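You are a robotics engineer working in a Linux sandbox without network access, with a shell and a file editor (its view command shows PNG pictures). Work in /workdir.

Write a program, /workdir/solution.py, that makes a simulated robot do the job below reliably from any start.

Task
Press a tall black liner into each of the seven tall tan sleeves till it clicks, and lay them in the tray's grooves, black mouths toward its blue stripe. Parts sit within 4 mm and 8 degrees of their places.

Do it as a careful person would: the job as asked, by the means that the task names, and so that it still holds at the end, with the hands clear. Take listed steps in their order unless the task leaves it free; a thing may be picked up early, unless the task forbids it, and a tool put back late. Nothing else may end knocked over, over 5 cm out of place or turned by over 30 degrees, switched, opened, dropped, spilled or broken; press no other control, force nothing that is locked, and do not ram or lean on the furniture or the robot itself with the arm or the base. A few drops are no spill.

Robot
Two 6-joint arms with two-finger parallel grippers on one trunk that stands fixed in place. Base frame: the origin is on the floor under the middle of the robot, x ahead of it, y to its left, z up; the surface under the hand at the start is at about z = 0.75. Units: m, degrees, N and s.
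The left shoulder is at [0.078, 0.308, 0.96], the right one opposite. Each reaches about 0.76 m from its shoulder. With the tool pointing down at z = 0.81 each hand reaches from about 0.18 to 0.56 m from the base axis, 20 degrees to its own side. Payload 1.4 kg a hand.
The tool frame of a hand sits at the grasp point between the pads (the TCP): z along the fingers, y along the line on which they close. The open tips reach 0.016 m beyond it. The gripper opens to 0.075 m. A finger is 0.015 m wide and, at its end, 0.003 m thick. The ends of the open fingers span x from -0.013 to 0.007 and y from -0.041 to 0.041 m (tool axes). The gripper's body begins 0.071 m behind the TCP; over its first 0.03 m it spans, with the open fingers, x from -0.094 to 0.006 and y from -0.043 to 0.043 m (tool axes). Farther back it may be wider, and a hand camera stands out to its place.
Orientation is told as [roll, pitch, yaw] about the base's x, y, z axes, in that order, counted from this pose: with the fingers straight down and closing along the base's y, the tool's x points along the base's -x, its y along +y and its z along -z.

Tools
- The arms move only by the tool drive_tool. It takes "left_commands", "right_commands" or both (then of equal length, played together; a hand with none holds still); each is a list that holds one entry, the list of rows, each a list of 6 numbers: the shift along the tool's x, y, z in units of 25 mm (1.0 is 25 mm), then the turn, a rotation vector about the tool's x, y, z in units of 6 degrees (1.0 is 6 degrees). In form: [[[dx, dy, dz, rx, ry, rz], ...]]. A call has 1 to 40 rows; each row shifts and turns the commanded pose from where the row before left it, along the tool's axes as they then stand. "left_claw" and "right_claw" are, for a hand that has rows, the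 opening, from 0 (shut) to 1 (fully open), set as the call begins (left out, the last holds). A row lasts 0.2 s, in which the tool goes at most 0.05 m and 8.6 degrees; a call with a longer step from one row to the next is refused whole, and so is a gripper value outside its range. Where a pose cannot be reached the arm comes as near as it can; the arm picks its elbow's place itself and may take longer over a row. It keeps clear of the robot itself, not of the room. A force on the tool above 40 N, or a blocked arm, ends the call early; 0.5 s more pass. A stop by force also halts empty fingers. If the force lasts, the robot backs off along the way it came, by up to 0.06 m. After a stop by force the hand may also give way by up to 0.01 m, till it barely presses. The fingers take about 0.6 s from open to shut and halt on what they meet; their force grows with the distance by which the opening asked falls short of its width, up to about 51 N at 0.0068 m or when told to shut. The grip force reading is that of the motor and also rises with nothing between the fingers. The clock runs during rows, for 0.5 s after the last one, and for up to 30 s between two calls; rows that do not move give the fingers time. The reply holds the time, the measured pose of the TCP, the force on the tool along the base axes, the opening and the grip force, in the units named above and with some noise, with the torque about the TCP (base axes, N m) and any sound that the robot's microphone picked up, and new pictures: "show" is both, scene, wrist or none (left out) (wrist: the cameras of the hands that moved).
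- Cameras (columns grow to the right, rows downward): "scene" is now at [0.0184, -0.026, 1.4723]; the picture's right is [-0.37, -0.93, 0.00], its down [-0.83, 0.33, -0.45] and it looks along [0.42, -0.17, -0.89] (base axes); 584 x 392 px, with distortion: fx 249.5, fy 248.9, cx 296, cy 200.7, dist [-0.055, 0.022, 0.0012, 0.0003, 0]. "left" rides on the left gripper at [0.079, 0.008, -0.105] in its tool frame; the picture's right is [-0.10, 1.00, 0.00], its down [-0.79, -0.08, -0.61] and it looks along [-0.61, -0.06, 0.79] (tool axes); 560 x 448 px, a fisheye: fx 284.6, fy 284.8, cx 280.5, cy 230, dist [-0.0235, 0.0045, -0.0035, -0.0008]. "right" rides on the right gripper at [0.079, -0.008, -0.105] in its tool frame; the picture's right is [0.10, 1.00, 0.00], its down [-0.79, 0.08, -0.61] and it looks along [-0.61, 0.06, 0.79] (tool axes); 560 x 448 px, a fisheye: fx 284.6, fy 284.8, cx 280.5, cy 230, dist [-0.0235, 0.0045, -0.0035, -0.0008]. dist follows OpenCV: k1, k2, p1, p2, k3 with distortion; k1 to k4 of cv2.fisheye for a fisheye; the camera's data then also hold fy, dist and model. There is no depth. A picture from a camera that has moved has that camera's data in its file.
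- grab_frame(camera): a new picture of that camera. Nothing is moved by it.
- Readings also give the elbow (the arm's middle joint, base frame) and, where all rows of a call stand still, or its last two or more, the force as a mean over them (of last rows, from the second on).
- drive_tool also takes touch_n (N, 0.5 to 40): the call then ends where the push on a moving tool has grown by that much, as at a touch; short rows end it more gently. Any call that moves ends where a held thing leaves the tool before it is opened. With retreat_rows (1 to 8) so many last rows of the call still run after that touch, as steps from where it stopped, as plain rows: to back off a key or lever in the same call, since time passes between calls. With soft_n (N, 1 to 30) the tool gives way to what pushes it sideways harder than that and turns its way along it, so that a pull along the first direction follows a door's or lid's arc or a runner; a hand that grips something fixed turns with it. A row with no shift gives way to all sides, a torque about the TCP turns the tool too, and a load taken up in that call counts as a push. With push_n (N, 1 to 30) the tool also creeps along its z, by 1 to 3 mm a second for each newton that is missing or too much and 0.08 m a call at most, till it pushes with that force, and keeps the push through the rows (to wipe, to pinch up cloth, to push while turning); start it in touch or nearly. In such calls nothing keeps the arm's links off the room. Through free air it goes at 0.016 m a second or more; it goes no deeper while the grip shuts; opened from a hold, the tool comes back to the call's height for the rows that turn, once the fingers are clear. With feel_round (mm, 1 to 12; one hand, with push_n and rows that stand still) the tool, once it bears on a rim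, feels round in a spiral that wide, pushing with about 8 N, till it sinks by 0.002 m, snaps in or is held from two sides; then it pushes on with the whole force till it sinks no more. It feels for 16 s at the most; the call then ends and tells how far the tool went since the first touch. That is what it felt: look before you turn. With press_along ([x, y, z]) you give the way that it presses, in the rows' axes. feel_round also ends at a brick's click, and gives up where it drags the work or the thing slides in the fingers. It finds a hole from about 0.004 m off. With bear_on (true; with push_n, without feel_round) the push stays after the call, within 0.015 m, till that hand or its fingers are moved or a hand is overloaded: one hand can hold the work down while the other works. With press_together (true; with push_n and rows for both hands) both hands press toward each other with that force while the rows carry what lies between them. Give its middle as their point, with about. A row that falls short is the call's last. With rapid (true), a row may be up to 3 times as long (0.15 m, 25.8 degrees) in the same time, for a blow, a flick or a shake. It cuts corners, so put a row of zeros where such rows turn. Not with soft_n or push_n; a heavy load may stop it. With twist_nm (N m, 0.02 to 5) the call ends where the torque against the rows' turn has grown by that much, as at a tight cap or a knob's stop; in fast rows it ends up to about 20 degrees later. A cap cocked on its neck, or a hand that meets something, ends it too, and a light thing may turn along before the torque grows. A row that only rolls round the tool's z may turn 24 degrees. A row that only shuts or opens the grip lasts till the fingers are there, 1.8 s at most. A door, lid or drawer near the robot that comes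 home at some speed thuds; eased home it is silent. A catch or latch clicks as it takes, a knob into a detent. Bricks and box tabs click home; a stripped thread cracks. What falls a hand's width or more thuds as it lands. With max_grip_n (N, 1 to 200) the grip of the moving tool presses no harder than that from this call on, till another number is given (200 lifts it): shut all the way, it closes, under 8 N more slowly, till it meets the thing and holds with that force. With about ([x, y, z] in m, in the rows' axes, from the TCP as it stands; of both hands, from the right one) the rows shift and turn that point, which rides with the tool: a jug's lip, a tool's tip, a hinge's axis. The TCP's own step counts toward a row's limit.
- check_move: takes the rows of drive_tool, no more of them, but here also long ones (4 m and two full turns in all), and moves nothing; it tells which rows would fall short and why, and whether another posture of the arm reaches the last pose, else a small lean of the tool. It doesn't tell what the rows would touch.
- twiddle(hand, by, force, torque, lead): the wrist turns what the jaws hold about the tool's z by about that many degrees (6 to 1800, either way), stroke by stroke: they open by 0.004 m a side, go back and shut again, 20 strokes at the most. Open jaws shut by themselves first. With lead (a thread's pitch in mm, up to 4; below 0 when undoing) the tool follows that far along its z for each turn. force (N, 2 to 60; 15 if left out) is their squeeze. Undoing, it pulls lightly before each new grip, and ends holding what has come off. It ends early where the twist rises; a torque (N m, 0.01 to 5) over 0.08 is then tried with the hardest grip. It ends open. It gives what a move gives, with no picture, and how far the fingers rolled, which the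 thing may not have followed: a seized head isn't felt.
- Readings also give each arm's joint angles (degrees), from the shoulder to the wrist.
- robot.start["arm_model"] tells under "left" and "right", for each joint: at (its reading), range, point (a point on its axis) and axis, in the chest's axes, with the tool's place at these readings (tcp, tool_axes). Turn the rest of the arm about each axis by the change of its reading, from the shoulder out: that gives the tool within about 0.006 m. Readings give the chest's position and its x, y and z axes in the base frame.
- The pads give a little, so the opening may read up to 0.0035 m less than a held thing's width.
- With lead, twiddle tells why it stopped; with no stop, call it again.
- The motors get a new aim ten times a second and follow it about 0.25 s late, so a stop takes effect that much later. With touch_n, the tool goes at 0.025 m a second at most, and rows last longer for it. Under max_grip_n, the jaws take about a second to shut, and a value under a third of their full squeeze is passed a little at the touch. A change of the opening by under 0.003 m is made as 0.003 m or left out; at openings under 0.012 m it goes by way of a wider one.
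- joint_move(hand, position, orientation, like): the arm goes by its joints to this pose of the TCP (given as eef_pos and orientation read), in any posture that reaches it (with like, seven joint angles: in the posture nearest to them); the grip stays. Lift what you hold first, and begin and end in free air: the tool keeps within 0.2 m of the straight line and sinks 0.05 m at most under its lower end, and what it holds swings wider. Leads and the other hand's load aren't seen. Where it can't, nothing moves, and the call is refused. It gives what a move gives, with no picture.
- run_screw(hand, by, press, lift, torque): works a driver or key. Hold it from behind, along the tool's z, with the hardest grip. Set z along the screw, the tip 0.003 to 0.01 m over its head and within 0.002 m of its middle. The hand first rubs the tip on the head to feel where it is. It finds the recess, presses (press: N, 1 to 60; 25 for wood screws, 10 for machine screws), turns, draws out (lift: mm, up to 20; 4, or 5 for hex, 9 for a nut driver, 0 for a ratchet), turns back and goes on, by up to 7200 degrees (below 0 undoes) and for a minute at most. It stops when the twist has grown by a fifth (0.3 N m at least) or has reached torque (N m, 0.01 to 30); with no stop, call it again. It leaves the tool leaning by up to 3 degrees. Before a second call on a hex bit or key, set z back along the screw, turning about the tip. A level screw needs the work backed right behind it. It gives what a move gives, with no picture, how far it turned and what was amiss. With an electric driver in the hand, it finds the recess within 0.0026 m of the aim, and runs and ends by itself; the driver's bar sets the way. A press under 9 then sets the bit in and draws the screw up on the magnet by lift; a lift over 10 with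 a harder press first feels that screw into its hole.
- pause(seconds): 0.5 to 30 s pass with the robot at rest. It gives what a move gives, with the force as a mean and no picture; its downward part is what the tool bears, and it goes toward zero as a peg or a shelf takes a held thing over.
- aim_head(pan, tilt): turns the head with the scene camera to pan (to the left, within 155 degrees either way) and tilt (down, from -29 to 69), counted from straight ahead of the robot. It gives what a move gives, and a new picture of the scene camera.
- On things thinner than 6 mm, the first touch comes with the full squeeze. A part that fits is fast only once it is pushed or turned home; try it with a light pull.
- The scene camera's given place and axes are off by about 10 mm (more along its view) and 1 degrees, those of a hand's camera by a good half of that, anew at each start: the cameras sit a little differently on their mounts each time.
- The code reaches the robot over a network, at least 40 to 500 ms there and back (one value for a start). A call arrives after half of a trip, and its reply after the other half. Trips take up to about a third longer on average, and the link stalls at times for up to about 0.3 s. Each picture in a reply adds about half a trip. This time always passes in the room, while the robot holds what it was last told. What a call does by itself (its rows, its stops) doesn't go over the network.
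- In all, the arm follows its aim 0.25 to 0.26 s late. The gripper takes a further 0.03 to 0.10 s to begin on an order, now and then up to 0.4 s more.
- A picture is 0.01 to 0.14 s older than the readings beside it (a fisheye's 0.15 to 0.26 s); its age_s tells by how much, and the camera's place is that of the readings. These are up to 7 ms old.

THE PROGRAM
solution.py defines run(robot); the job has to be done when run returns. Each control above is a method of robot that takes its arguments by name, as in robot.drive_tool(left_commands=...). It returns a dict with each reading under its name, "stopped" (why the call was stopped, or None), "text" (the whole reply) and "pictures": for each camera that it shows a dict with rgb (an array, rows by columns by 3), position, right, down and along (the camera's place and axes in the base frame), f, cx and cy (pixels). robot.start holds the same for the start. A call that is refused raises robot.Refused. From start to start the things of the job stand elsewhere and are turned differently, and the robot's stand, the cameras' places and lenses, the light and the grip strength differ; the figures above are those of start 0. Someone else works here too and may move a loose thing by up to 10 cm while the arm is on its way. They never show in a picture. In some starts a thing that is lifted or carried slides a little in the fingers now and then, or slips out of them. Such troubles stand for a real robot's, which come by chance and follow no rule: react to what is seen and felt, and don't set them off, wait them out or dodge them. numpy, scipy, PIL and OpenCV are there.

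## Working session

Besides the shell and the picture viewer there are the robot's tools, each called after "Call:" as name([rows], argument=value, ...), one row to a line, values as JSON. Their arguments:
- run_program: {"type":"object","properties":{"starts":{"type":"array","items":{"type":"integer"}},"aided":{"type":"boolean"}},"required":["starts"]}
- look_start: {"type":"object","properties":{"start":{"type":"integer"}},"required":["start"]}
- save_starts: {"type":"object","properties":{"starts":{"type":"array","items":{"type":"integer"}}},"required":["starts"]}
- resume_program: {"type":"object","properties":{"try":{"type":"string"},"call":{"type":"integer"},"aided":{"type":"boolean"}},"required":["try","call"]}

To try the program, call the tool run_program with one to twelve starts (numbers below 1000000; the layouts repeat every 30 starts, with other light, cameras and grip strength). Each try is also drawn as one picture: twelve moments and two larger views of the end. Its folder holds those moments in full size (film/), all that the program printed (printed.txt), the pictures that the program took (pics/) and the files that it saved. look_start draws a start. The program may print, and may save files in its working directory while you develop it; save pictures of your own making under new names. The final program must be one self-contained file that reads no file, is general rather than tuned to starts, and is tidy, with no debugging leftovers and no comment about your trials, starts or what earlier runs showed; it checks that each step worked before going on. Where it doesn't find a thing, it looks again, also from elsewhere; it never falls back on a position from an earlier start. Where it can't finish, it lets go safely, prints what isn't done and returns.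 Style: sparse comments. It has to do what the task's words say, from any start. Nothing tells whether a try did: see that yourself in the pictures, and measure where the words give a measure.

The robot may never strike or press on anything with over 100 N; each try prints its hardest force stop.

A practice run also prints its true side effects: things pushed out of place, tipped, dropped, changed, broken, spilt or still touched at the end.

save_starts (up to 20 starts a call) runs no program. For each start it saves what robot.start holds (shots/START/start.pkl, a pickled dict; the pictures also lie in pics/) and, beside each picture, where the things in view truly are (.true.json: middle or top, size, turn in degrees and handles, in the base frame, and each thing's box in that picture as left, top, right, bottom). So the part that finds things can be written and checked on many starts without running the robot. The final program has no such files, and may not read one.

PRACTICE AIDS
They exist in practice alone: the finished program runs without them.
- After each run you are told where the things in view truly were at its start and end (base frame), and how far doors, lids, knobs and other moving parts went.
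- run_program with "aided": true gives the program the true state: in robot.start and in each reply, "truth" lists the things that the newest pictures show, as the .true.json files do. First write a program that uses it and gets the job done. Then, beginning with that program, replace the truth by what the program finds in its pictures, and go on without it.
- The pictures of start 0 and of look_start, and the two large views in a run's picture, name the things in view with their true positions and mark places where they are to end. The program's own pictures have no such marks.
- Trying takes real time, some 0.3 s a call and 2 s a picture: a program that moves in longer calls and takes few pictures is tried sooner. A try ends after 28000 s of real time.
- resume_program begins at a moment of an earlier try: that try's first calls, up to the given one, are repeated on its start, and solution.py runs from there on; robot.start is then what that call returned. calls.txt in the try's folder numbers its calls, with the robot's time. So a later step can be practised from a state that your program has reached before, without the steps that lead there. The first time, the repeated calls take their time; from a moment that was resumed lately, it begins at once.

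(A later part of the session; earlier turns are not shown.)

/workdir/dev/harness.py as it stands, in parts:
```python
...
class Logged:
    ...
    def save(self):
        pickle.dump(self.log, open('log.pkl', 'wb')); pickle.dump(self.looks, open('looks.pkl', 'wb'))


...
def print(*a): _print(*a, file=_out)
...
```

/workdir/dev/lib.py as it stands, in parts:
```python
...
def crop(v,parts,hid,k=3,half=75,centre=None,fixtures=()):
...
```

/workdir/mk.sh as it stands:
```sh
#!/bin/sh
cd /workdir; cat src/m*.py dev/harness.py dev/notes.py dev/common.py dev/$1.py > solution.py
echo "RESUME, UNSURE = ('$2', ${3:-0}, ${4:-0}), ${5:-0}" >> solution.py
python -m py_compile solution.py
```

Call:
run_program(starts=[6001,6002,6004,6009,6010,6011,6013,6015,6018,6020,6021,6022])

```text
start 6001: the program ran to its end; ended at 1525 s after 670 calls; force stops 0; side effects: none; picture: runs/040_start6001/film.png
truly, at the start (base frame, m): striped grooved tray middle [0.284, -0.041, 0.756], turned -87.0 degrees; tall tan sleeve middle [0.496, 0.133, 0.783], turned -87.0 degrees; tall tan sleeve middle [0.502, 0.079, 0.783], turned -87.0 degrees; tall tan sleeve middle [0.5, 0.025, 0.783], turned -87.0 degrees; tall tan sleeve middle [0.506, -0.029, 0.783], turned -87.0 degrees; tall tan sleeve middle [0.428, -0.032, 0.783], turned -87.0 degrees; tall tan sleeve middle [0.425, 0.112, 0.766], turned -78.0 degrees; tall tan sleeve middle [0.428, 0.047, 0.766], turned -93.0 degrees; tall black liner middle [0.493, -0.476, 0.761], turned -33.0 degrees; tall black liner middle [0.523, -0.178, 0.761], turned 51.0 degrees; tall black liner middle [0.31, -0.458, 0.761], turned -110.0 degrees; tall black liner middle [0.54, -0.383, 0.761], turned 94.0 degrees;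 tall black liner middle [0.241, -0.256, 0.761], turned -6.0 degrees; tall black liner middle [0.381, -0.494, 0.761], turned 70.0 degrees; tall black liner middle [0.319, -0.322, 0.761], turned -105.0 degrees; green hose plug middle [0.235, -0.574, 0.756], turned -178.0 degrees
truly, at the end (base frame, m): striped grooved tray middle [0.282, -0.038, 0.756], turned -87.0 degrees; tall tan sleeve middle [0.286, -0.127, 0.766], turned 93.0 degrees; tall tan sleeve middle [0.28, 0.006, 0.766], turned 93.0 degrees; tall tan sleeve middle [0.29, -0.17, 0.766], turned 93.0 degrees; tall tan sleeve middle [0.279, 0.05, 0.766], turned 93.0 degrees; tall tan sleeve middle [0.275, 0.093, 0.766], turned -87.0 degrees; tall tan sleeve middle [0.285, -0.083, 0.766], turned 93.0 degrees; tall tan sleeve middle [0.285, -0.038, 0.766], turned 93.0 degrees; tall black liner middle [0.271, 0.093, 0.766], turned 93.0 degrees; tall black liner middle [0.286, -0.17, 0.766], turned 93.0 degrees; tall black liner middle [0.274, 0.05, 0.766], turned 93.0 degrees; tall black liner middle [0.282, -0.127, 0.766], turned -87.0 degrees; tall black liner middle [0.28, -0.038, 0.766], turned -87.0 degrees; tall black liner middle [0.275, 0.006, 0.766], turned 93.0 degrees; tall black liner middle [0.281, -0.083, 0.766], turned -87.0 degrees; green hose plug middle [0.235, -0.574, 0.756], turned -178.0 degrees
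the case did not stay where it was put; looking again
the case is held the other way round
the case slid in the fingers
All 7 cases lie in their grooves.

start 6002: the program ran to its end; ended at 1718 s after 712 calls; force stops 0; side effects: none; picture: runs/040_start6002/film.png
truly, at the start (base frame, m): striped grooved tray middle [0.264, 0.067, 0.756], turned -95.0 degrees; tall tan sleeve middle [0.501, 0.286, 0.783], turned -90.0 degrees; tall tan sleeve middle [0.504, 0.232, 0.783], turned -90.0 degrees; tall tan sleeve middle [0.5, 0.178, 0.783], turned -90.0 degrees; tall tan sleeve middle [0.503, 0.124, 0.783], turned -90.0 degrees; tall tan sleeve middle [0.425, 0.125, 0.783], turned -90.0 degrees; tall tan sleeve middle [0.429, 0.268, 0.766], turned -81.0 degrees; tall tan sleeve middle [0.429, 0.204, 0.766], turned -96.0 degrees; tall black liner middle [0.376, -0.273, 0.761], turned -91.0 degrees; tall black liner middle [0.509, -0.02, 0.761], turned 120.0 degrees; tall black liner middle [0.317, -0.142, 0.761], turned 21.0 degrees; tall black liner middle [0.529, -0.145, 0.761], turned 85.0 degrees; tall black liner middle [0.305, -0.323, 0.761], turned -144.0 degrees; tall black liner middle [0.221, -0.286, 0.761], turned 133.0 degrees; tall black liner middle [0.244, -0.212, 0.761], turned 83.0 degrees; grey sleeve tray middle [0.455, 0.205, 0.758], turned -90.0 degrees
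truly, at the end (base frame, m): striped grooved tray middle [0.262, 0.058, 0.756], turned -95.0 degrees; tall tan sleeve middle [0.266, 0.102, 0.766], turned -95.0 degrees; tall tan sleeve middle [0.25, -0.072, 0.766], turned -95.0 degrees; tall tan sleeve middle [0.256, -0.029, 0.766], turned -95.0 degrees; tall tan sleeve middle [0.258, 0.014, 0.766], turned 85.0 degrees; tall tan sleeve middle [0.274, 0.19, 0.766], turned 85.0 degrees; tall tan sleeve middle [0.261, 0.058, 0.766], turned -95.0 degrees; tall tan sleeve middle [0.27, 0.146, 0.766], turned -95.0 degrees; tall black liner middle [0.265, 0.147, 0.766], turned 85.0 degrees; tall black liner middle [0.245, -0.072, 0.766], turned 85.0 degrees; tall black liner middle [0.251, -0.029, 0.766], turned 85.0 degrees; tall black liner middle [0.269, 0.191, 0.766], turned -95.0 degrees; tall black liner middle [0.254, 0.015, 0.766], turned -95.0 degrees; tall black liner middle [0.257, 0.059, 0.766], turned 85.0 degrees; tall black liner middle [0.261, 0.103, 0.766], turned 85.0 degrees; green hose plug middle [0.235, -0.424, 0.756], turned -178.0 degrees
the case slid in the fingers
the case did not stay where it was put; looking again
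All 7 cases lie in their grooves.

start 6004: the program ran to its end; ended at 1549 s after 575 calls; force stops 0; side effects: none; picture: runs/040_start6004/film.png
truly, at the start (base frame, m): striped grooved tray middle [0.258, 0.014, 0.756], turned 104.0 degrees; tall tan sleeve middle [0.501, 0.286, 0.783], turned -90.0 degrees; tall tan sleeve middle [0.504, 0.232, 0.783], turned -90.0 degrees; tall tan sleeve middle [0.5, 0.178, 0.783], turned -90.0 degrees; tall tan sleeve middle [0.503, 0.124, 0.783], turned -90.0 degrees; tall tan sleeve middle [0.425, 0.125, 0.783], turned -90.0 degrees; tall tan sleeve middle [0.429, 0.268, 0.766], turned -81.0 degrees; tall tan sleeve middle [0.429, 0.204, 0.766], turned -96.0 degrees; tall black liner middle [0.542, -0.048, 0.761], turned 94.0 degrees; tall black liner middle [0.581, 0.147, 0.761], turned -68.0 degrees; tall black liner middle [0.402, -0.358, 0.761], turned -68.0 degrees; tall black liner middle [0.548, -0.155, 0.761], turned 83.0 degrees; tall black liner middle [0.459, -0.053, 0.761], turned 12.0 degrees; tall black liner middle [0.58, -0.256, 0.761], turned -173.0 degrees; tall black liner middle [0.582, -0.324, 0.761], turned 83.0 degrees; black hose plug middle [0.338, -0.424, 0.756], turned -178.0 degrees
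truly, at the end (base frame, m): striped grooved tray middle [0.259, 0.008, 0.756], turned 103.0 degrees; tall tan sleeve middle [0.248, 0.051, 0.766], turned 103.0 degrees; tall tan sleeve middle [0.258, 0.008, 0.766], turned 103.0 degrees; tall tan sleeve middle [0.237, 0.094, 0.766], turned 103.0 degrees; tall tan sleeve middle [0.269, -0.034, 0.766], turned -77.0 degrees; tall tan sleeve middle [0.228, 0.136, 0.766], turned -77.0 degrees; tall tan sleeve middle [0.277, -0.077, 0.766], turned -77.0 degrees; tall tan sleeve middle [0.29, -0.12, 0.766], turned -77.0 degrees; tall black liner middle [0.262, 0.009, 0.766], turned -77.0 degrees; tall black liner middle [0.232, 0.137, 0.766], turned 103.0 degrees; tall black liner middle [0.252, 0.053, 0.766], turned -77.0 degrees; tall black liner middle [0.282, -0.076, 0.766], turned -77.0 degrees; tall black liner middle [0.273, -0.033, 0.766], turned -77.0 degrees; tall black liner middle [0.294, -0.119, 0.766], turned 103.0 degrees; green hose plug middle [0.235, -0.424, 0.756], turned -178.0 degrees; black hose plug middle [0.338, -0.424, 0.756], turned -178.0 degrees
something on the table has been moved; looking again
All 7 cases lie in their grooves.

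start 6009: the program ran to its end; ended at 1548 s after 693 calls; force stops 0; side effects: none; picture: runs/040_start6009/film.png
truly, at the start (base frame, m): striped grooved tray middle [0.335, -0.14, 0.756], turned -90.0 degrees; tall tan sleeve middle [0.549, 0.144, 0.783], turned -90.0 degrees; tall tan sleeve middle [0.552, 0.09, 0.783], turned -90.0 degrees; tall tan sleeve middle [0.549, 0.036, 0.783], turned -90.0 degrees; tall tan sleeve middle [0.552, -0.018, 0.783], turned -90.0 degrees; tall tan sleeve middle [0.474, -0.017, 0.783], turned -90.0 degrees; tall tan sleeve middle [0.478, 0.126, 0.766], turned -81.0 degrees; tall tan sleeve middle [0.478, 0.062, 0.766], turned -96.0 degrees; tall black liner middle [0.582, -0.261, 0.761], turned -104.0 degrees; tall black liner middle [0.246, -0.17, 0.761], turned -36.0 degrees; tall black liner middle [0.517, -0.483, 0.761], turned -21.0 degrees; tall black liner middle [0.445, -0.191, 0.761], turned 0.0 degrees; tall black liner middle [0.603, -0.104, 0.761], turned 114.0 degrees; tall black liner middle [0.538, -0.125, 0.761], turned -92.0 degrees; tall black liner middle [0.385, -0.352, 0.761], turned 0.0 degrees; liner rack middle [0.49, -0.325, 0.758], turned -90.0 degrees
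truly, at the end (base frame, m): striped grooved tray middle [0.334, -0.139, 0.756], turned -90.0 degrees; tall tan sleeve middle [0.334, -0.051, 0.766], turned 90.0 degrees; tall tan sleeve middle [0.335, -0.14, 0.766], turned -90.0 degrees; tall tan sleeve middle [0.334, -0.184, 0.766], turned 90.0 degrees; tall tan sleeve middle [0.336, -0.008, 0.766], turned 90.0 degrees; tall tan sleeve middle [0.334, -0.271, 0.766], turned 90.0 degrees; tall tan sleeve middle [0.336, -0.227, 0.766], turned 90.0 degrees; tall tan sleeve middle [0.333, -0.096, 0.766], turned 90.0 degrees; tall black liner middle [0.329, -0.096, 0.766], turned 90.0 degrees; tall black liner middle [0.331, -0.14, 0.766], turned 90.0 degrees; tall black liner middle [0.33, -0.271, 0.766], turned 90.0 degrees; tall black liner middle [0.329, -0.184, 0.766], turned -90.0 degrees; tall black liner middle [0.33, -0.051, 0.766], turned 90.0 degrees; tall black liner middle [0.331, -0.227, 0.766], turned 90.0 degrees; tall black liner middle [0.331, -0.008, 0.766], turned 90.0 degrees; green hose plug middle [0.285, -0.574, 0.756], turned -178.0 degrees
All 7 cases lie in their grooves.

start 6010: the program ran to its end; ended at 1701 s after 616 calls; force stops 0; side effects: none; picture: runs/040_start6010/film.png
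truly, at the start (base frame, m): striped grooved tray middle [0.341, 0.05, 0.756], turned -85.0 degrees; tall tan sleeve middle [0.566, 0.245, 0.783], turned -83.0 degrees; tall tan sleeve middle [0.576, 0.191, 0.783], turned -83.0 degrees; tall tan sleeve middle [0.578, 0.137, 0.783], turned -83.0 degrees; tall tan sleeve middle [0.588, 0.084, 0.783], turned -83.0 degrees; tall tan sleeve middle [0.51, 0.076, 0.783], turned -83.0 degrees; tall tan sleeve middle [0.497, 0.219, 0.766], turned -74.0 degrees; tall tan sleeve middle [0.505, 0.155, 0.766], turned -89.0 degrees; tall black liner middle [0.656, -0.095, 0.761], turned -79.0 degrees; tall black liner middle [0.441, -0.228, 0.761], turned 132.0 degrees; tall black liner middle [0.554, -0.381, 0.761], turned -13.0 degrees; tall black liner middle [0.625, -0.016, 0.761], turned 36.0 degrees; tall black liner middle [0.639, -0.181, 0.761], turned 63.0 degrees; tall black liner middle [0.649, -0.295, 0.761], turned -101.0 degrees; tall black liner middle [0.417, -0.334, 0.761], turned -132.0 degrees; green hose plug middle [0.335, -0.474, 0.756], turned -178.0 degrees
truly, at the end (base frame, m): striped grooved tray middle [0.342, 0.046, 0.756], turned -85.0 degrees; tall tan sleeve middle [0.349, -0.041, 0.766], turned 96.0 degrees; tall tan sleeve middle [0.345, 0.003, 0.766], turned -85.0 degrees; tall tan sleeve middle [0.33, 0.178, 0.766], turned 95.0 degrees; tall tan sleeve middle [0.342, 0.047, 0.766], turned -87.0 degrees; tall tan sleeve middle [0.353, -0.085, 0.766], turned 95.0 degrees; tall tan sleeve middle [0.339, 0.09, 0.766], turned -85.0 degrees; tall tan sleeve middle [0.335, 0.135, 0.766], turned -85.0 degrees; tall black liner middle [0.335, 0.089, 0.766], turned 95.0 degrees; tall black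 liner middle [0.33, 0.134, 0.766], turned 95.0 degrees; tall black liner middle [0.349, -0.085, 0.766], turned 95.0 degrees; tall black liner middle [0.344, -0.042, 0.766], turned -84.0 degrees; tall black liner middle [0.341, 0.003, 0.766], turned 95.0 degrees; tall black liner middle [0.337, 0.046, 0.766], turned 95.0 degrees; tall black liner middle [0.326, 0.177, 0.766], turned -85.0 degrees; green hose plug middle [0.335, -0.474, 0.756], turned -178.0 degrees
All 7 cases lie in their grooves.

start 6011: the program ran to its end; ended at 1617 s after 651 calls; force stops 0; side effects: none; picture: runs/040_start6011/film.png
truly, at the start (base frame, m): striped grooved tray middle [0.256, 0.001, 0.756], turned 79.0 degrees; tall tan sleeve middle [0.508, 0.243, 0.783], turned -88.0 degrees; tall tan sleeve middle [0.512, 0.189, 0.783], turned -88.0 degrees; tall tan sleeve middle [0.51, 0.135, 0.783], turned -88.0 degrees; tall tan sleeve middle [0.515, 0.081, 0.783], turned -88.0 degrees; tall tan sleeve middle [0.437, 0.08, 0.783], turned -88.0 degrees; tall tan sleeve middle [0.437, 0.223, 0.766], turned -79.0 degrees; tall tan sleeve middle [0.439, 0.159, 0.766], turned -94.0 degrees; tall black liner middle [0.524, -0.01, 0.761], turned -157.0 degrees; tall black liner middle [0.299, -0.324, 0.761], turned -180.0 degrees; tall black liner middle [0.421, 0.015, 0.761], turned 159.0 degrees; tall black liner middle [0.446, -0.369, 0.761], turned -157.0 degrees; tall black liner middle [0.537, -0.173, 0.761], turned -120.0 degrees; tall black liner middle [0.372, -0.048, 0.761], turned 110.0 degrees; tall black liner middle [0.236, -0.255, 0.761], turned -146.0 degrees; liner rack middle [0.44, -0.225, 0.758], turned -90.0 degrees
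truly, at the end (base frame, m): striped grooved tray middle [0.256, 0.002, 0.756], turned 79.0 degrees; tall tan sleeve middle [0.241, -0.085, 0.766], turned 79.0 degrees; tall tan sleeve middle [0.28, 0.131, 0.766], turned 79.0 degrees; tall tan sleeve middle [0.248, -0.042, 0.766], turned 79.0 degrees; tall tan sleeve middle [0.255, 0.002, 0.766], turned -101.0 degrees; tall tan sleeve middle [0.233, -0.128, 0.766], turned -101.0 degrees; tall tan sleeve middle [0.263, 0.045, 0.766], turned 79.0 degrees; tall tan sleeve middle [0.272, 0.089, 0.766], turned 79.0 degrees; tall black liner middle [0.259, 0.002, 0.766], turned -101.0 degrees; tall black liner middle [0.253, -0.043, 0.766], turned -101.0 degrees; tall black liner middle [0.276, 0.088, 0.766], turned -101.0 degrees; tall black liner middle [0.245, -0.086, 0.766], turned -101.0 degrees; tall black liner middle [0.238, -0.129, 0.766], turned -101.0 degrees; tall black liner middle [0.268, 0.044, 0.766], turned -101.0 degrees; green hose plug middle [0.235, -0.474, 0.756], turned -178.0 degrees; black hose plug middle [0.338, -0.474, 0.756], turned -178.0 degrees
the sleeve does not sit in the nest as it should; looking again
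the sleeve does not sit in the nest as it should; looking again
All 7 cases lie in their grooves.

start 6013: the program ran to its end; ended at 1595 s after 680 calls; force stops 0; side effects: none; picture: runs/040_start6013/film.png
truly, at the start (base frame, m): striped grooved tray middle [0.362, -0.037, 0.756], turned 92.0 degrees; tall tan sleeve middle [0.582, 0.18, 0.783], turned -93.0 degrees; tall tan sleeve middle [0.582, 0.126, 0.783], turned -93.0 degrees; tall tan sleeve middle [0.575, 0.073, 0.783], turned -93.0 degrees; tall tan sleeve middle [0.575, 0.019, 0.783], turned -93.0 degrees; tall tan sleeve middle [0.498, 0.024, 0.783], turned -93.0 degrees; tall tan sleeve middle [0.51, 0.167, 0.766], turned -84.0 degrees; tall tan sleeve middle [0.506, 0.103, 0.766], turned -99.0 degrees; tall black liner middle [0.639, -0.378, 0.761], turned 174.0 degrees; tall black liner middle [0.431, -0.39, 0.761], turned 0.0 degrees; tall black liner middle [0.461, -0.467, 0.761], turned -162.0 degrees; tall black liner middle [0.661, -0.086, 0.761], turned -20.0 degrees; tall black liner middle [0.478, -0.195, 0.76], turned -13.0 degrees; tall black liner middle [0.667, -0.242, 0.761], turned -80.0 degrees; tall black liner middle [0.391, -0.292, 0.761], turned 14.0 degrees; liner rack middle [0.54, -0.275, 0.758], turned -90.0 degrees
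truly, at the end (base frame, m): striped grooved tray middle [0.361, -0.03, 0.756], turned 93.0 degrees; tall tan sleeve middle [0.362, -0.073, 0.766], turned -87.0 degrees; tall tan sleeve middle [0.361, -0.03, 0.766], turned -87.0 degrees; tall tan sleeve middle [0.359, 0.014, 0.766], turned -89.0 degrees; tall tan sleeve middle [0.364, -0.118, 0.766], turned -87.0 degrees; tall tan sleeve middle [0.354, 0.102, 0.766], turned -87.0 degrees; tall tan sleeve middle [0.366, -0.161, 0.766], turned 93.0 degrees; tall tan sleeve middle [0.357, 0.058, 0.766], turned 93.0 degrees; tall black liner middle [0.369, -0.118, 0.766], turned 93.0 degrees; tall black liner middle [0.359, 0.102, 0.766], turned -87.0 degrees; tall black liner middle [0.37, -0.161, 0.766], turned 93.0 degrees; tall black liner middle [0.363, 0.015, 0.766], turned 93.0 degrees; tall black liner middle [0.366, -0.03, 0.766], turned -87.0 degrees; tall black liner middle [0.367, -0.073, 0.766], turned 93.0 degrees; tall black liner middle [0.361, 0.058, 0.766], turned -87.0 degrees; green hose plug middle [0.335, -0.524, 0.756], turned -178.0 degrees
something on the table has been moved; looking again
the left hand did not get where it was sent; looking again
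something on the table has been moved; looking again
the left hand did not get where it was sent; looking again
the left hand did not get where it was sent; looking again
the left hand did not get where it was sent; looking again
the case slid in the fingers
the liner slid in the fingers
All 7 cases lie in their grooves.

start 6015: the program ran to its end; ended at 1678 s after 767 calls; force stops 0; side effects: none; picture: runs/040_start6015/film.png
truly, at the start (base frame, m): striped grooved tray middle [0.288, -0.086, 0.756], turned -101.0 degrees; tall tan sleeve middle [0.58, 0.231, 0.783], turned -97.0 degrees; tall tan sleeve middle [0.577, 0.177, 0.783], turned -97.0 degrees; tall tan sleeve middle [0.567, 0.124, 0.783], turned -97.0 degrees; tall tan sleeve middle [0.563, 0.07, 0.783], turned -97.0 degrees; tall tan sleeve middle [0.486, 0.08, 0.783], turned -97.0 degrees; tall tan sleeve middle [0.507, 0.222, 0.766], turned -88.0 degrees; tall tan sleeve middle [0.499, 0.158, 0.766], turned -103.0 degrees; tall black liner middle [0.604, -0.009, 0.761], turned 20.0 degrees; tall black liner middle [0.543, -0.032, 0.761], turned 87.0 degrees; tall black liner middle [0.5, -0.1, 0.761], turned 173.0 degrees; tall black liner middle [0.415, -0.124, 0.761], turned -137.0 degrees; tall black liner middle [0.408, -0.048, 0.761], turned 154.0 degrees; tall black liner middle [0.544, -0.394, 0.761], turned 116.0 degrees; tall black liner middle [0.613, -0.225, 0.761], turned -77.0 degrees; liner rack middle [0.49, -0.225, 0.758], turned -90.0 degrees
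truly, at the end (base frame, m): striped grooved tray middle [0.286, -0.091, 0.756], turned -101.0 degrees; tall tan sleeve middle [0.31, 0.039, 0.766], turned -101.0 degrees; tall tan sleeve middle [0.285, -0.091, 0.766], turned -101.0 degrees; tall tan sleeve middle [0.262, -0.221, 0.766], turned 79.0 degrees; tall tan sleeve middle [0.295, -0.047, 0.766], turned 79.0 degrees; tall tan sleeve middle [0.271, -0.177, 0.766], turned -101.0 degrees; tall tan sleeve middle [0.278, -0.134, 0.766], turned 79.0 degrees; tall tan sleeve middle [0.302, -0.004, 0.766], turned 79.0 degrees; tall black liner middle [0.258, -0.22, 0.766], turned 79.0 degrees; tall black liner middle [0.267, -0.176, 0.766], turned -101.0 degrees; tall black liner middle [0.297, -0.004, 0.766], turned -101.0 degrees; tall black liner middle [0.274, -0.134, 0.766], turned 79.0 degrees; tall black liner middle [0.281, -0.09, 0.766], turned -101.0 degrees; tall black liner middle [0.291, -0.047, 0.766], turned 79.0 degrees; tall black liner middle [0.306, 0.04, 0.766], turned -101.0 degrees; green hose plug middle [0.285, -0.474, 0.756], turned -178.0 degrees
the liner slid in the fingers
the liner slid in the fingers
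the sleeve did not go in; looking again
the liner slid in the fingers
All 7 cases lie in their grooves.

start 6018: the program ran to its end; ended at 1614 s after 697 calls; force stops 0; side effects: none; picture: runs/040_start6018/film.png
truly, at the start (base frame, m): striped grooved tray middle [0.261, 0.013, 0.756], turned -92.0 degrees; tall tan sleeve middle [0.529, 0.255, 0.783], turned -92.0 degrees; tall tan sleeve middle [0.53, 0.201, 0.783], turned -92.0 degrees; tall tan sleeve middle [0.524, 0.147, 0.783], turned -92.0 degrees; tall tan sleeve middle [0.526, 0.093, 0.783], turned -92.0 degrees; tall tan sleeve middle [0.448, 0.096, 0.783], turned -92.0 degrees; tall tan sleeve middle [0.457, 0.24, 0.766], turned -83.0 degrees; tall tan sleeve middle [0.454, 0.175, 0.766], turned -98.0 degrees; tall black liner middle [0.358, 0.006, 0.761], turned -89.0 degrees; tall black liner middle [0.543, -0.065, 0.761], turned -155.0 degrees; tall black liner middle [0.261, -0.25, 0.761], turned -6.0 degrees; tall black liner middle [0.614, -0.253, 0.761], turned 21.0 degrees; tall black liner middle [0.575, -0.009, 0.761], turned -13.0 degrees; tall black liner middle [0.578, -0.188, 0.761], turned 148.0 degrees; tall black liner middle [0.491, 0.006, 0.761], turned 95.0 degrees; green hose plug middle [0.235, -0.424, 0.756], turned -178.0 degrees
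truly, at the end (base frame, m): striped grooved tray middle [0.26, 0.013, 0.756], turned -92.0 degrees; tall tan sleeve middle [0.256, -0.118, 0.766], turned 88.0 degrees; tall tan sleeve middle [0.258, -0.031, 0.766], turned 88.0 degrees; tall tan sleeve middle [0.264, 0.101, 0.766], turned 88.0 degrees; tall tan sleeve middle [0.261, 0.013, 0.766], turned 88.0 degrees; tall tan sleeve middle [0.265, 0.145, 0.766], turned 88.0 degrees; tall tan sleeve middle [0.257, -0.075, 0.766], turned 88.0 degrees; tall tan sleeve middle [0.263, 0.057, 0.766], turned 86.0 degrees; tall black liner middle [0.251, -0.118, 0.766], turned -92.0 degrees; tall black liner middle [0.253, -0.075, 0.766], turned -92.0 degrees; tall black liner middle [0.256, 0.014, 0.766], turned 88.0 degrees; tall black liner middle [0.254, -0.031, 0.766], turned 88.0 degrees; green hose plug middle [0.235, -0.424, 0.756], turned -178.0 degrees; black hose plug middle [0.338, -0.424, 0.756], turned -178.0 degrees; yellow hose plug middle [0.428, -0.459, 0.756], turned -178.0 degrees; blue hose plug middle [0.382, -0.579, 0.756], turned -178.0 degrees
the case slid in the fingers
All 7 cases lie in their grooves.

start 6020: the program ran to its end; ended at 1336 s after 599 calls; force stops 0; side effects: none; picture: runs/040_start6020/film.png
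truly, at the start (base frame, m): striped grooved tray middle [0.323, -0.007, 0.756], turned -85.0 degrees; tall tan sleeve middle [0.568, 0.238, 0.783], turned -93.0 degrees; tall tan sleeve middle [0.568, 0.183, 0.783], turned -93.0 degrees; tall tan sleeve middle [0.561, 0.13, 0.783], turned -93.0 degrees; tall tan sleeve middle [0.561, 0.076, 0.783], turned -93.0 degrees; tall tan sleeve middle [0.483, 0.081, 0.783], turned -93.0 degrees; tall tan sleeve middle [0.495, 0.224, 0.766], turned -84.0 degrees; tall tan sleeve middle [0.491, 0.16, 0.766], turned -99.0 degrees; tall black liner middle [0.53, -0.078, 0.761], turned 22.0 degrees; tall black liner middle [0.357, -0.203, 0.76], turned -6.0 degrees; tall black liner middle [0.596, -0.271, 0.761], turned 30.0 degrees; tall black liner middle [0.446, -0.397, 0.761], turned -95.0 degrees; tall black liner middle [0.605, -0.196, 0.761], turned 43.0 degrees; tall black liner middle [0.507, -0.436, 0.761], turned -73.0 degrees; tall black liner middle [0.43, -0.056, 0.761], turned 65.0 degrees; green hose plug middle [0.285, -0.474, 0.756], turned -178.0 degrees
truly, at the end (base frame, m): striped grooved tray middle [0.323, -0.008, 0.756], turned -85.0 degrees; tall tan sleeve middle [0.331, -0.095, 0.766], turned -85.0 degrees; tall tan sleeve middle [0.327, -0.051, 0.766], turned 95.0 degrees; tall tan sleeve middle [0.322, -0.008, 0.766], turned 95.0 degrees; tall tan sleeve middle [0.311, 0.124, 0.766], turned -89.0 degrees; tall tan sleeve middle [0.334, -0.139, 0.766], turned 95.0 degrees; tall tan sleeve middle [0.316, 0.08, 0.766], turned -85.0 degrees; tall tan sleeve middle [0.321, 0.036, 0.766], turned -85.0 degrees; tall black liner middle [0.317, 0.036, 0.766], turned 95.0 degrees; tall black liner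 middle [0.306, 0.123, 0.766], turned -85.0 degrees; tall black liner middle [0.322, -0.052, 0.766], turned 95.0 degrees; tall black liner middle [0.326, -0.096, 0.766], turned 95.0 degrees; tall black liner middle [0.317, -0.008, 0.766], turned 95.0 degrees; tall black liner middle [0.329, -0.139, 0.766], turned 95.0 degrees; tall black liner middle [0.311, 0.079, 0.766], turned 95.0 degrees; green hose plug middle [0.285, -0.474, 0.756], turned -178.0 degrees
All 7 cases lie in their grooves.

start 6021: the program ran to its end; ended at 1619 s after 659 calls; force stops 0; side effects: none; picture: runs/040_start6021/film.png
truly, at the start (base frame, m): striped grooved tray middle [0.326, 0.103, 0.756], turned -87.0 degrees; tall tan sleeve middle [0.557, 0.271, 0.783], turned -95.0 degrees; tall tan sleeve middle [0.555, 0.217, 0.783], turned -95.0 degrees; tall tan sleeve middle [0.546, 0.163, 0.783], turned -95.0 degrees; tall tan sleeve middle [0.544, 0.109, 0.783], turned -95.0 degrees; tall tan sleeve middle [0.466, 0.118, 0.783], turned -95.0 degrees; tall tan sleeve middle [0.484, 0.26, 0.766], turned -86.0 degrees; tall tan sleeve middle [0.478, 0.196, 0.766], turned -101.0 degrees; tall black liner middle [0.615, -0.232, 0.761], turned -127.0 degrees; tall black liner middle [0.335, -0.353, 0.761], turned 71.0 degrees; tall black liner middle [0.387, -0.132, 0.761], turned -170.0 degrees; tall black liner middle [0.598, -0.156, 0.761], turned -131.0 degrees; tall black liner middle [0.267, -0.217, 0.761], turned -149.0 degrees; tall black liner middle [0.57, -0.014, 0.761], turned 122.0 degrees; tall black liner middle [0.562, -0.251, 0.761], turned -99.0 degrees; liner rack middle [0.49, -0.175, 0.758], turned -90.0 degrees
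truly, at the end (base frame, m): striped grooved tray middle [0.327, 0.101, 0.756], turned -87.0 degrees; tall tan sleeve middle [0.332, 0.012, 0.766], turned -87.0 degrees; tall tan sleeve middle [0.322, 0.189, 0.766], turned 93.0 degrees; tall tan sleeve middle [0.324, 0.144, 0.766], turned 93.0 degrees; tall tan sleeve middle [0.321, 0.232, 0.766], turned 93.0 degrees; tall tan sleeve middle [0.333, -0.031, 0.766], turned 93.0 degrees; tall tan sleeve middle [0.33, 0.057, 0.766], turned 93.0 degrees; tall tan sleeve middle [0.328, 0.101, 0.766], turned -87.0 degrees; tall black liner middle [0.316, 0.232, 0.766], turned -87.0 degrees; tall black liner middle [0.329, -0.031, 0.766], turned 92.0 degrees; tall black liner middle [0.317, 0.189, 0.766], turned 93.0 degrees; tall black liner middle [0.319, 0.144, 0.766], turned -87.0 degrees; tall black liner middle [0.328, 0.012, 0.766], turned -87.0 degrees; tall black liner middle [0.325, 0.057, 0.766], turned 93.0 degrees; tall black liner middle [0.323, 0.101, 0.766], turned -87.0 degrees; green hose plug middle [0.285, -0.424, 0.756], turned -178.0 degrees
All 7 cases lie in their grooves.

start 6022: the program ran to its end; ended at 1590 s after 719 calls; force stops 0; side effects: none; picture: runs/040_start6022/film.png
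truly, at the start (base frame, m): striped grooved tray middle [0.283, 0.049, 0.756], turned -81.0 degrees; tall tan sleeve middle [0.52, 0.279, 0.783], turned -79.0 degrees; tall tan sleeve middle [0.533, 0.227, 0.783], turned -79.0 degrees; tall tan sleeve middle [0.539, 0.173, 0.783], turned -79.0 degrees; tall tan sleeve middle [0.552, 0.121, 0.783], turned -79.0 degrees; tall tan sleeve middle [0.475, 0.107, 0.783], turned -79.0 degrees; tall tan sleeve middle [0.453, 0.249, 0.766], turned -70.0 degrees; tall tan sleeve middle [0.464, 0.186, 0.766], turned -85.0 degrees; tall black liner middle [0.514, -0.217, 0.76], turned 18.0 degrees; tall black liner middle [0.461, -0.035, 0.761], turned -20.0 degrees; tall black liner middle [0.575, -0.171, 0.761], turned -16.0 degrees; tall black liner middle [0.562, 0.002, 0.761], turned -101.0 degrees; tall black liner middle [0.456, -0.38, 0.761], turned 29.0 degrees; tall black liner middle [0.555, -0.07, 0.761], turned -10.0 degrees; tall black liner middle [0.408, -0.054, 0.761], turned -21.0 degrees; liner rack middle [0.446, -0.215, 0.758], turned -79.0 degrees
truly, at the end (base frame, m): striped grooved tray middle [0.283, 0.048, 0.756], turned -82.0 degrees; tall tan sleeve middle [0.263, 0.179, 0.766], turned 98.0 degrees; tall tan sleeve middle [0.276, 0.091, 0.766], turned -99.0 degrees; tall tan sleeve middle [0.269, 0.135, 0.766], turned -93.0 degrees; tall tan sleeve middle [0.296, -0.038, 0.766], turned 98.0 degrees; tall tan sleeve middle [0.304, -0.082, 0.766], turned 98.0 degrees; tall tan sleeve middle [0.282, 0.048, 0.766], turned -82.0 degrees; tall tan sleeve middle [0.29, 0.005, 0.766], turned -82.0 degrees; tall black liner middle [0.286, 0.004, 0.766], turned -81.0 degrees; tall black liner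 middle [0.299, -0.082, 0.766], turned 98.0 degrees; tall black liner middle [0.292, -0.039, 0.766], turned 99.0 degrees; green hose plug middle [0.285, -0.424, 0.756], turned -178.0 degrees; black hose plug middle [0.388, -0.424, 0.756], turned -178.0 degrees; yellow hose plug middle [0.478, -0.459, 0.756], turned -178.0 degrees; blue hose plug middle [0.432, -0.579, 0.756], turned -178.0 degrees; liner rack middle [0.446, -0.215, 0.758], turned -79.0 degrees
All 7 cases lie in their grooves.
```

```bash
cd /workdir; for d in runs/040_*; do echo "== $d: $(cut -c1-70 $d/printed.txt | uniq -c | tr -s ' ' | tr '\n' ';')"; done
```

```text
== runs/040_start6001:  1 the case did not stay where it was put; looking again; 1 the case is held the other way round; 1 the case slid in the fingers; 1 All 7 cases lie in their grooves.;
== runs/040_start6002:  1 the case slid in the fingers; 1 the case did not stay where it was put; looking again; 1 All 7 cases lie in their grooves.;
== runs/040_start6004:  1 something on the table has been moved; looking again; 1 All 7 cases lie in their grooves.;
== runs/040_start6009:  1 All 7 cases lie in their grooves.;
== runs/040_start6010:  1 All 7 cases lie in their grooves.;
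== runs/040_start6011:  2 the sleeve does not sit in the nest as it should; looking again; 1 All 7 cases lie in their grooves.;
== runs/040_start6013:  1 something on the table has been moved; looking again; 1 the left hand did not get where it was sent; looking again; 1 something on the table has been moved; looking again; 3 the left hand did not get where it was sent; looking again; 1 the case slid in the fingers; 1 the liner slid in the fingers; 1 All 7 cases lie in their grooves.;
== runs/040_start6015:  2 the liner slid in the fingers; 1 the sleeve did not go in; looking again; 1 the liner slid in the fingers; 1 All 7 cases lie in their grooves.;
== runs/040_start6018:  1 the case slid in the fingers; 1 All 7 cases lie in their grooves.;
== runs/040_start6020:  1 All 7 cases lie in their grooves.;
== runs/040_start6021:  1 All 7 cases lie in their grooves.;
== runs/040_start6022:  1 All 7 cases lie in their grooves.;
```

```bash
cd /workdir; python - <<'E'
from PIL import Image, ImageDraw
import glob
ds=sorted(glob.glob('runs/040_*'))
im=Image.new('RGB',(4*440,3*300))
for k,d in enumerate(ds):
    f=sorted(glob.glob(d+'/film/*.png'))[-1]
    s=Image.open(f); 
    if k==0: print(s.size)
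    w,h=s.size
    s=s.crop((int(w*.27),int(h*.33),int(w*.27)+220,int(h*.33)+150)).resize((440,300),Image.LANCZOS)
    ImageDraw.Draw(s).text((4,4),d[-4:],fill='red')
    im.paste(s,(440*(k%4),300*(k//4)))
im.save('view/a.png')
E
```

```text
(640, 400)
```

View /workdir/view/a.png

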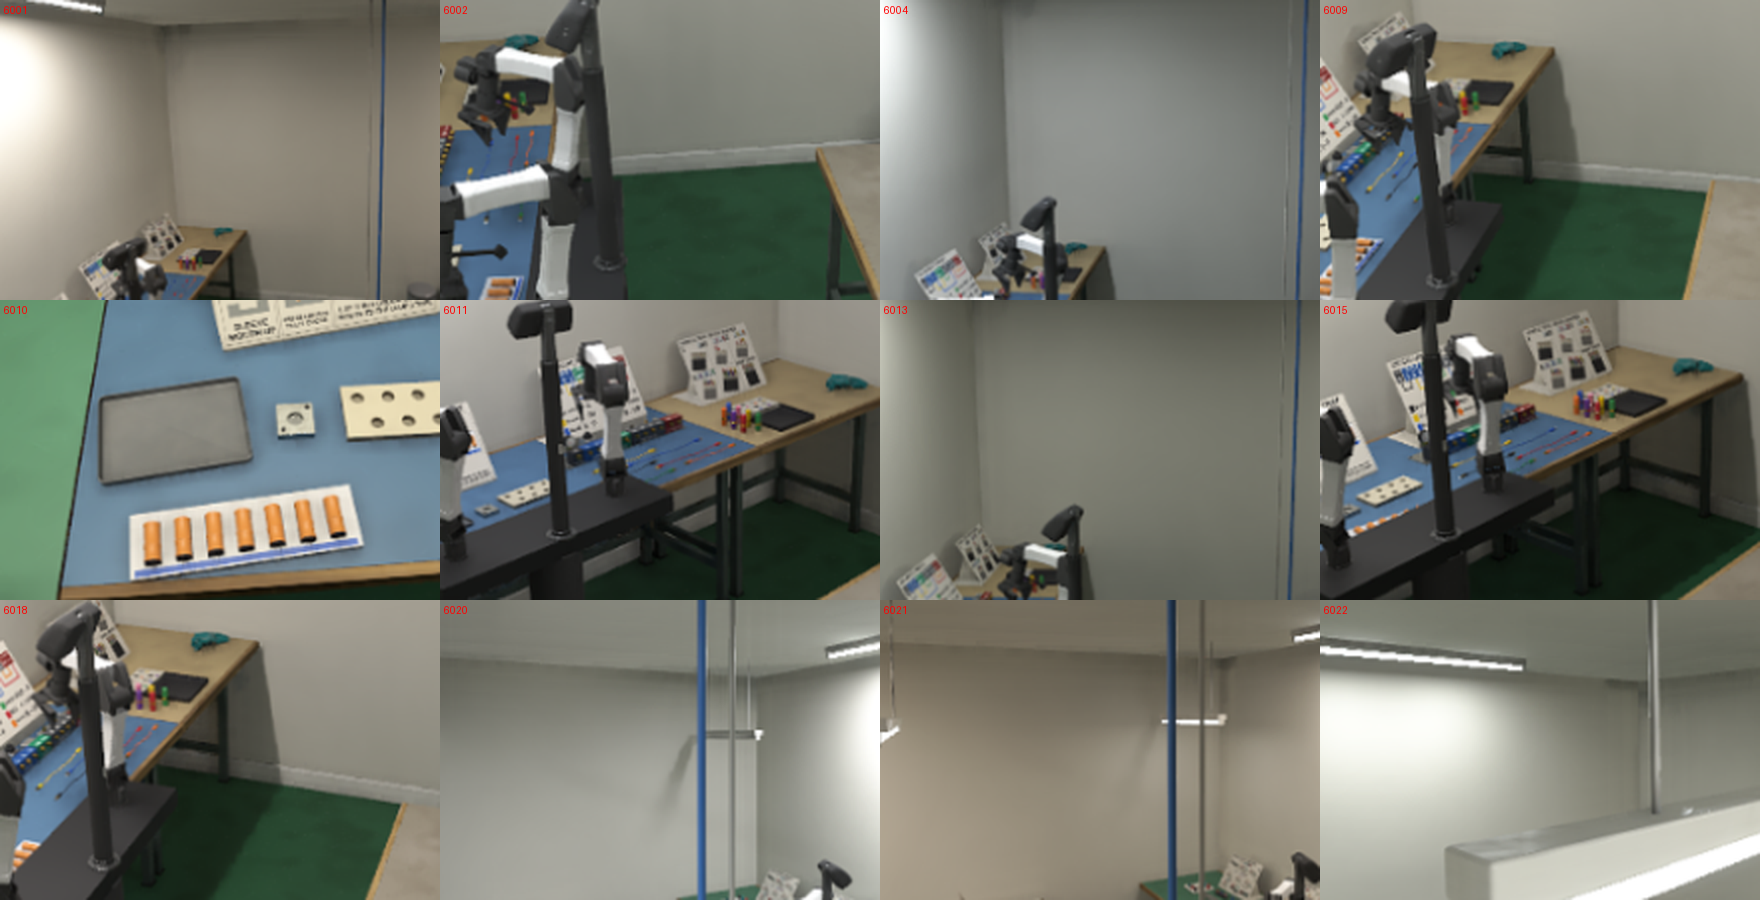

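```bash
cd /workdir; cat > dev/ends.py <<'E'
import sys,glob,numpy as np,cv2
from PIL import Image, ImageDraw
ds=sorted(glob.glob(f'/workdir/runs/{sys.argv[1]}_*'))
im=Image.new('RGB',(4*420,((len(ds)+3)//4)*300))
for k,d in enumerate(ds):
    best=None
    for f in sorted(glob.glob(d+'/pics/*.png'))[-6:]:
        a=np.array(Image.open(f).convert('RGB')).astype(int)
        m=((a[...,0]>a[...,2]+60)&(a[...,0]>a[...,1]+30)).astype(np.uint8)
        n,lab,st,c=cv2.connectedComponentsWithStats(cv2.morphologyEx(m,cv2.MORPH_OPEN,np.ones((5,5),np.uint8)))
        big=[i for i in range(1,n) if st[i,4]>150 and c[i,1]<260]
        if len(big)>=5:
            big=sorted(big,key=lambda i:-st[i,4])[:7]; s=min(st[i,4] for i in big)*(len(big)==7 or 0.1)
            if best is None or s>best[0]: best=s,f,c[big]
    _,f,c=best; lo,hi=c.min(0)-45,c.max(0)+45; mid=(lo+hi)/2; w=max(hi[0]-lo[0],(hi[1]-lo[1])*1.4)
    s=Image.open(f).crop((int(mid[0]-w/2),int(mid[1]-w/2.8),int(mid[0]+w/2),int(mid[1]+w/2.8))).resize((420,300),Image.LANCZOS)
    ImageDraw.Draw(s).text((4,4),d[-4:],fill='red'); im.paste(s,(420*(k%4),300*(k//4)))
im.save('/workdir/view/a.png')
E
python dev/ends.py 040
```

```text
(no output)
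```

View /workdir/view/a.png

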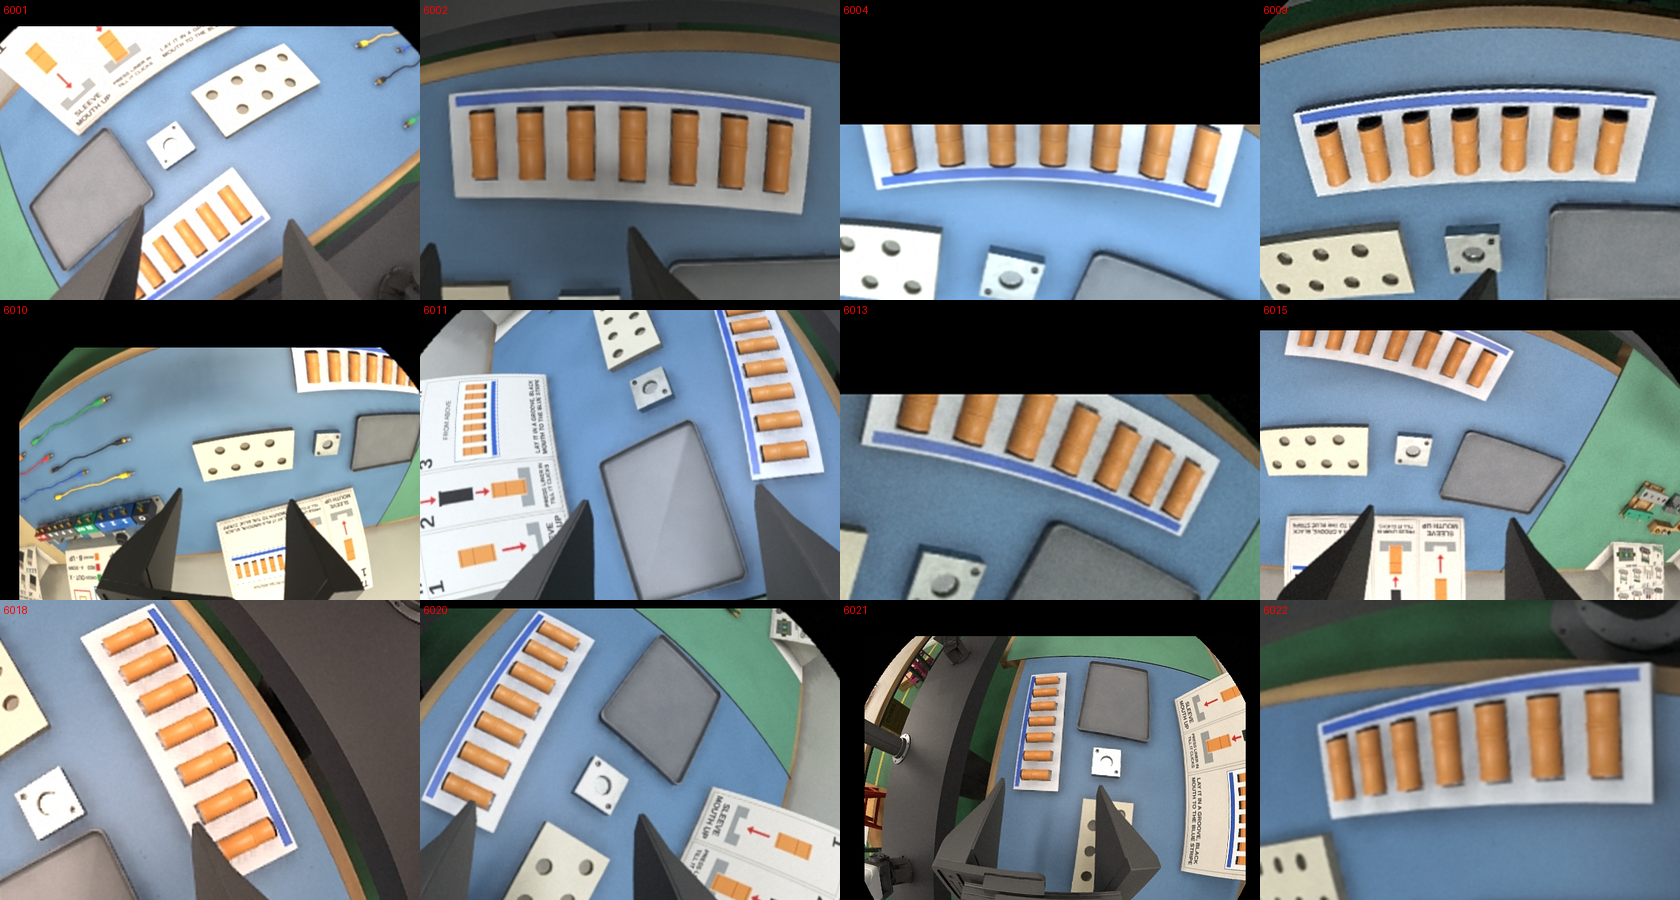

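```bash
cd /workdir; ./mk.sh x10 none 0 0 0
```

```text
(no output)
```

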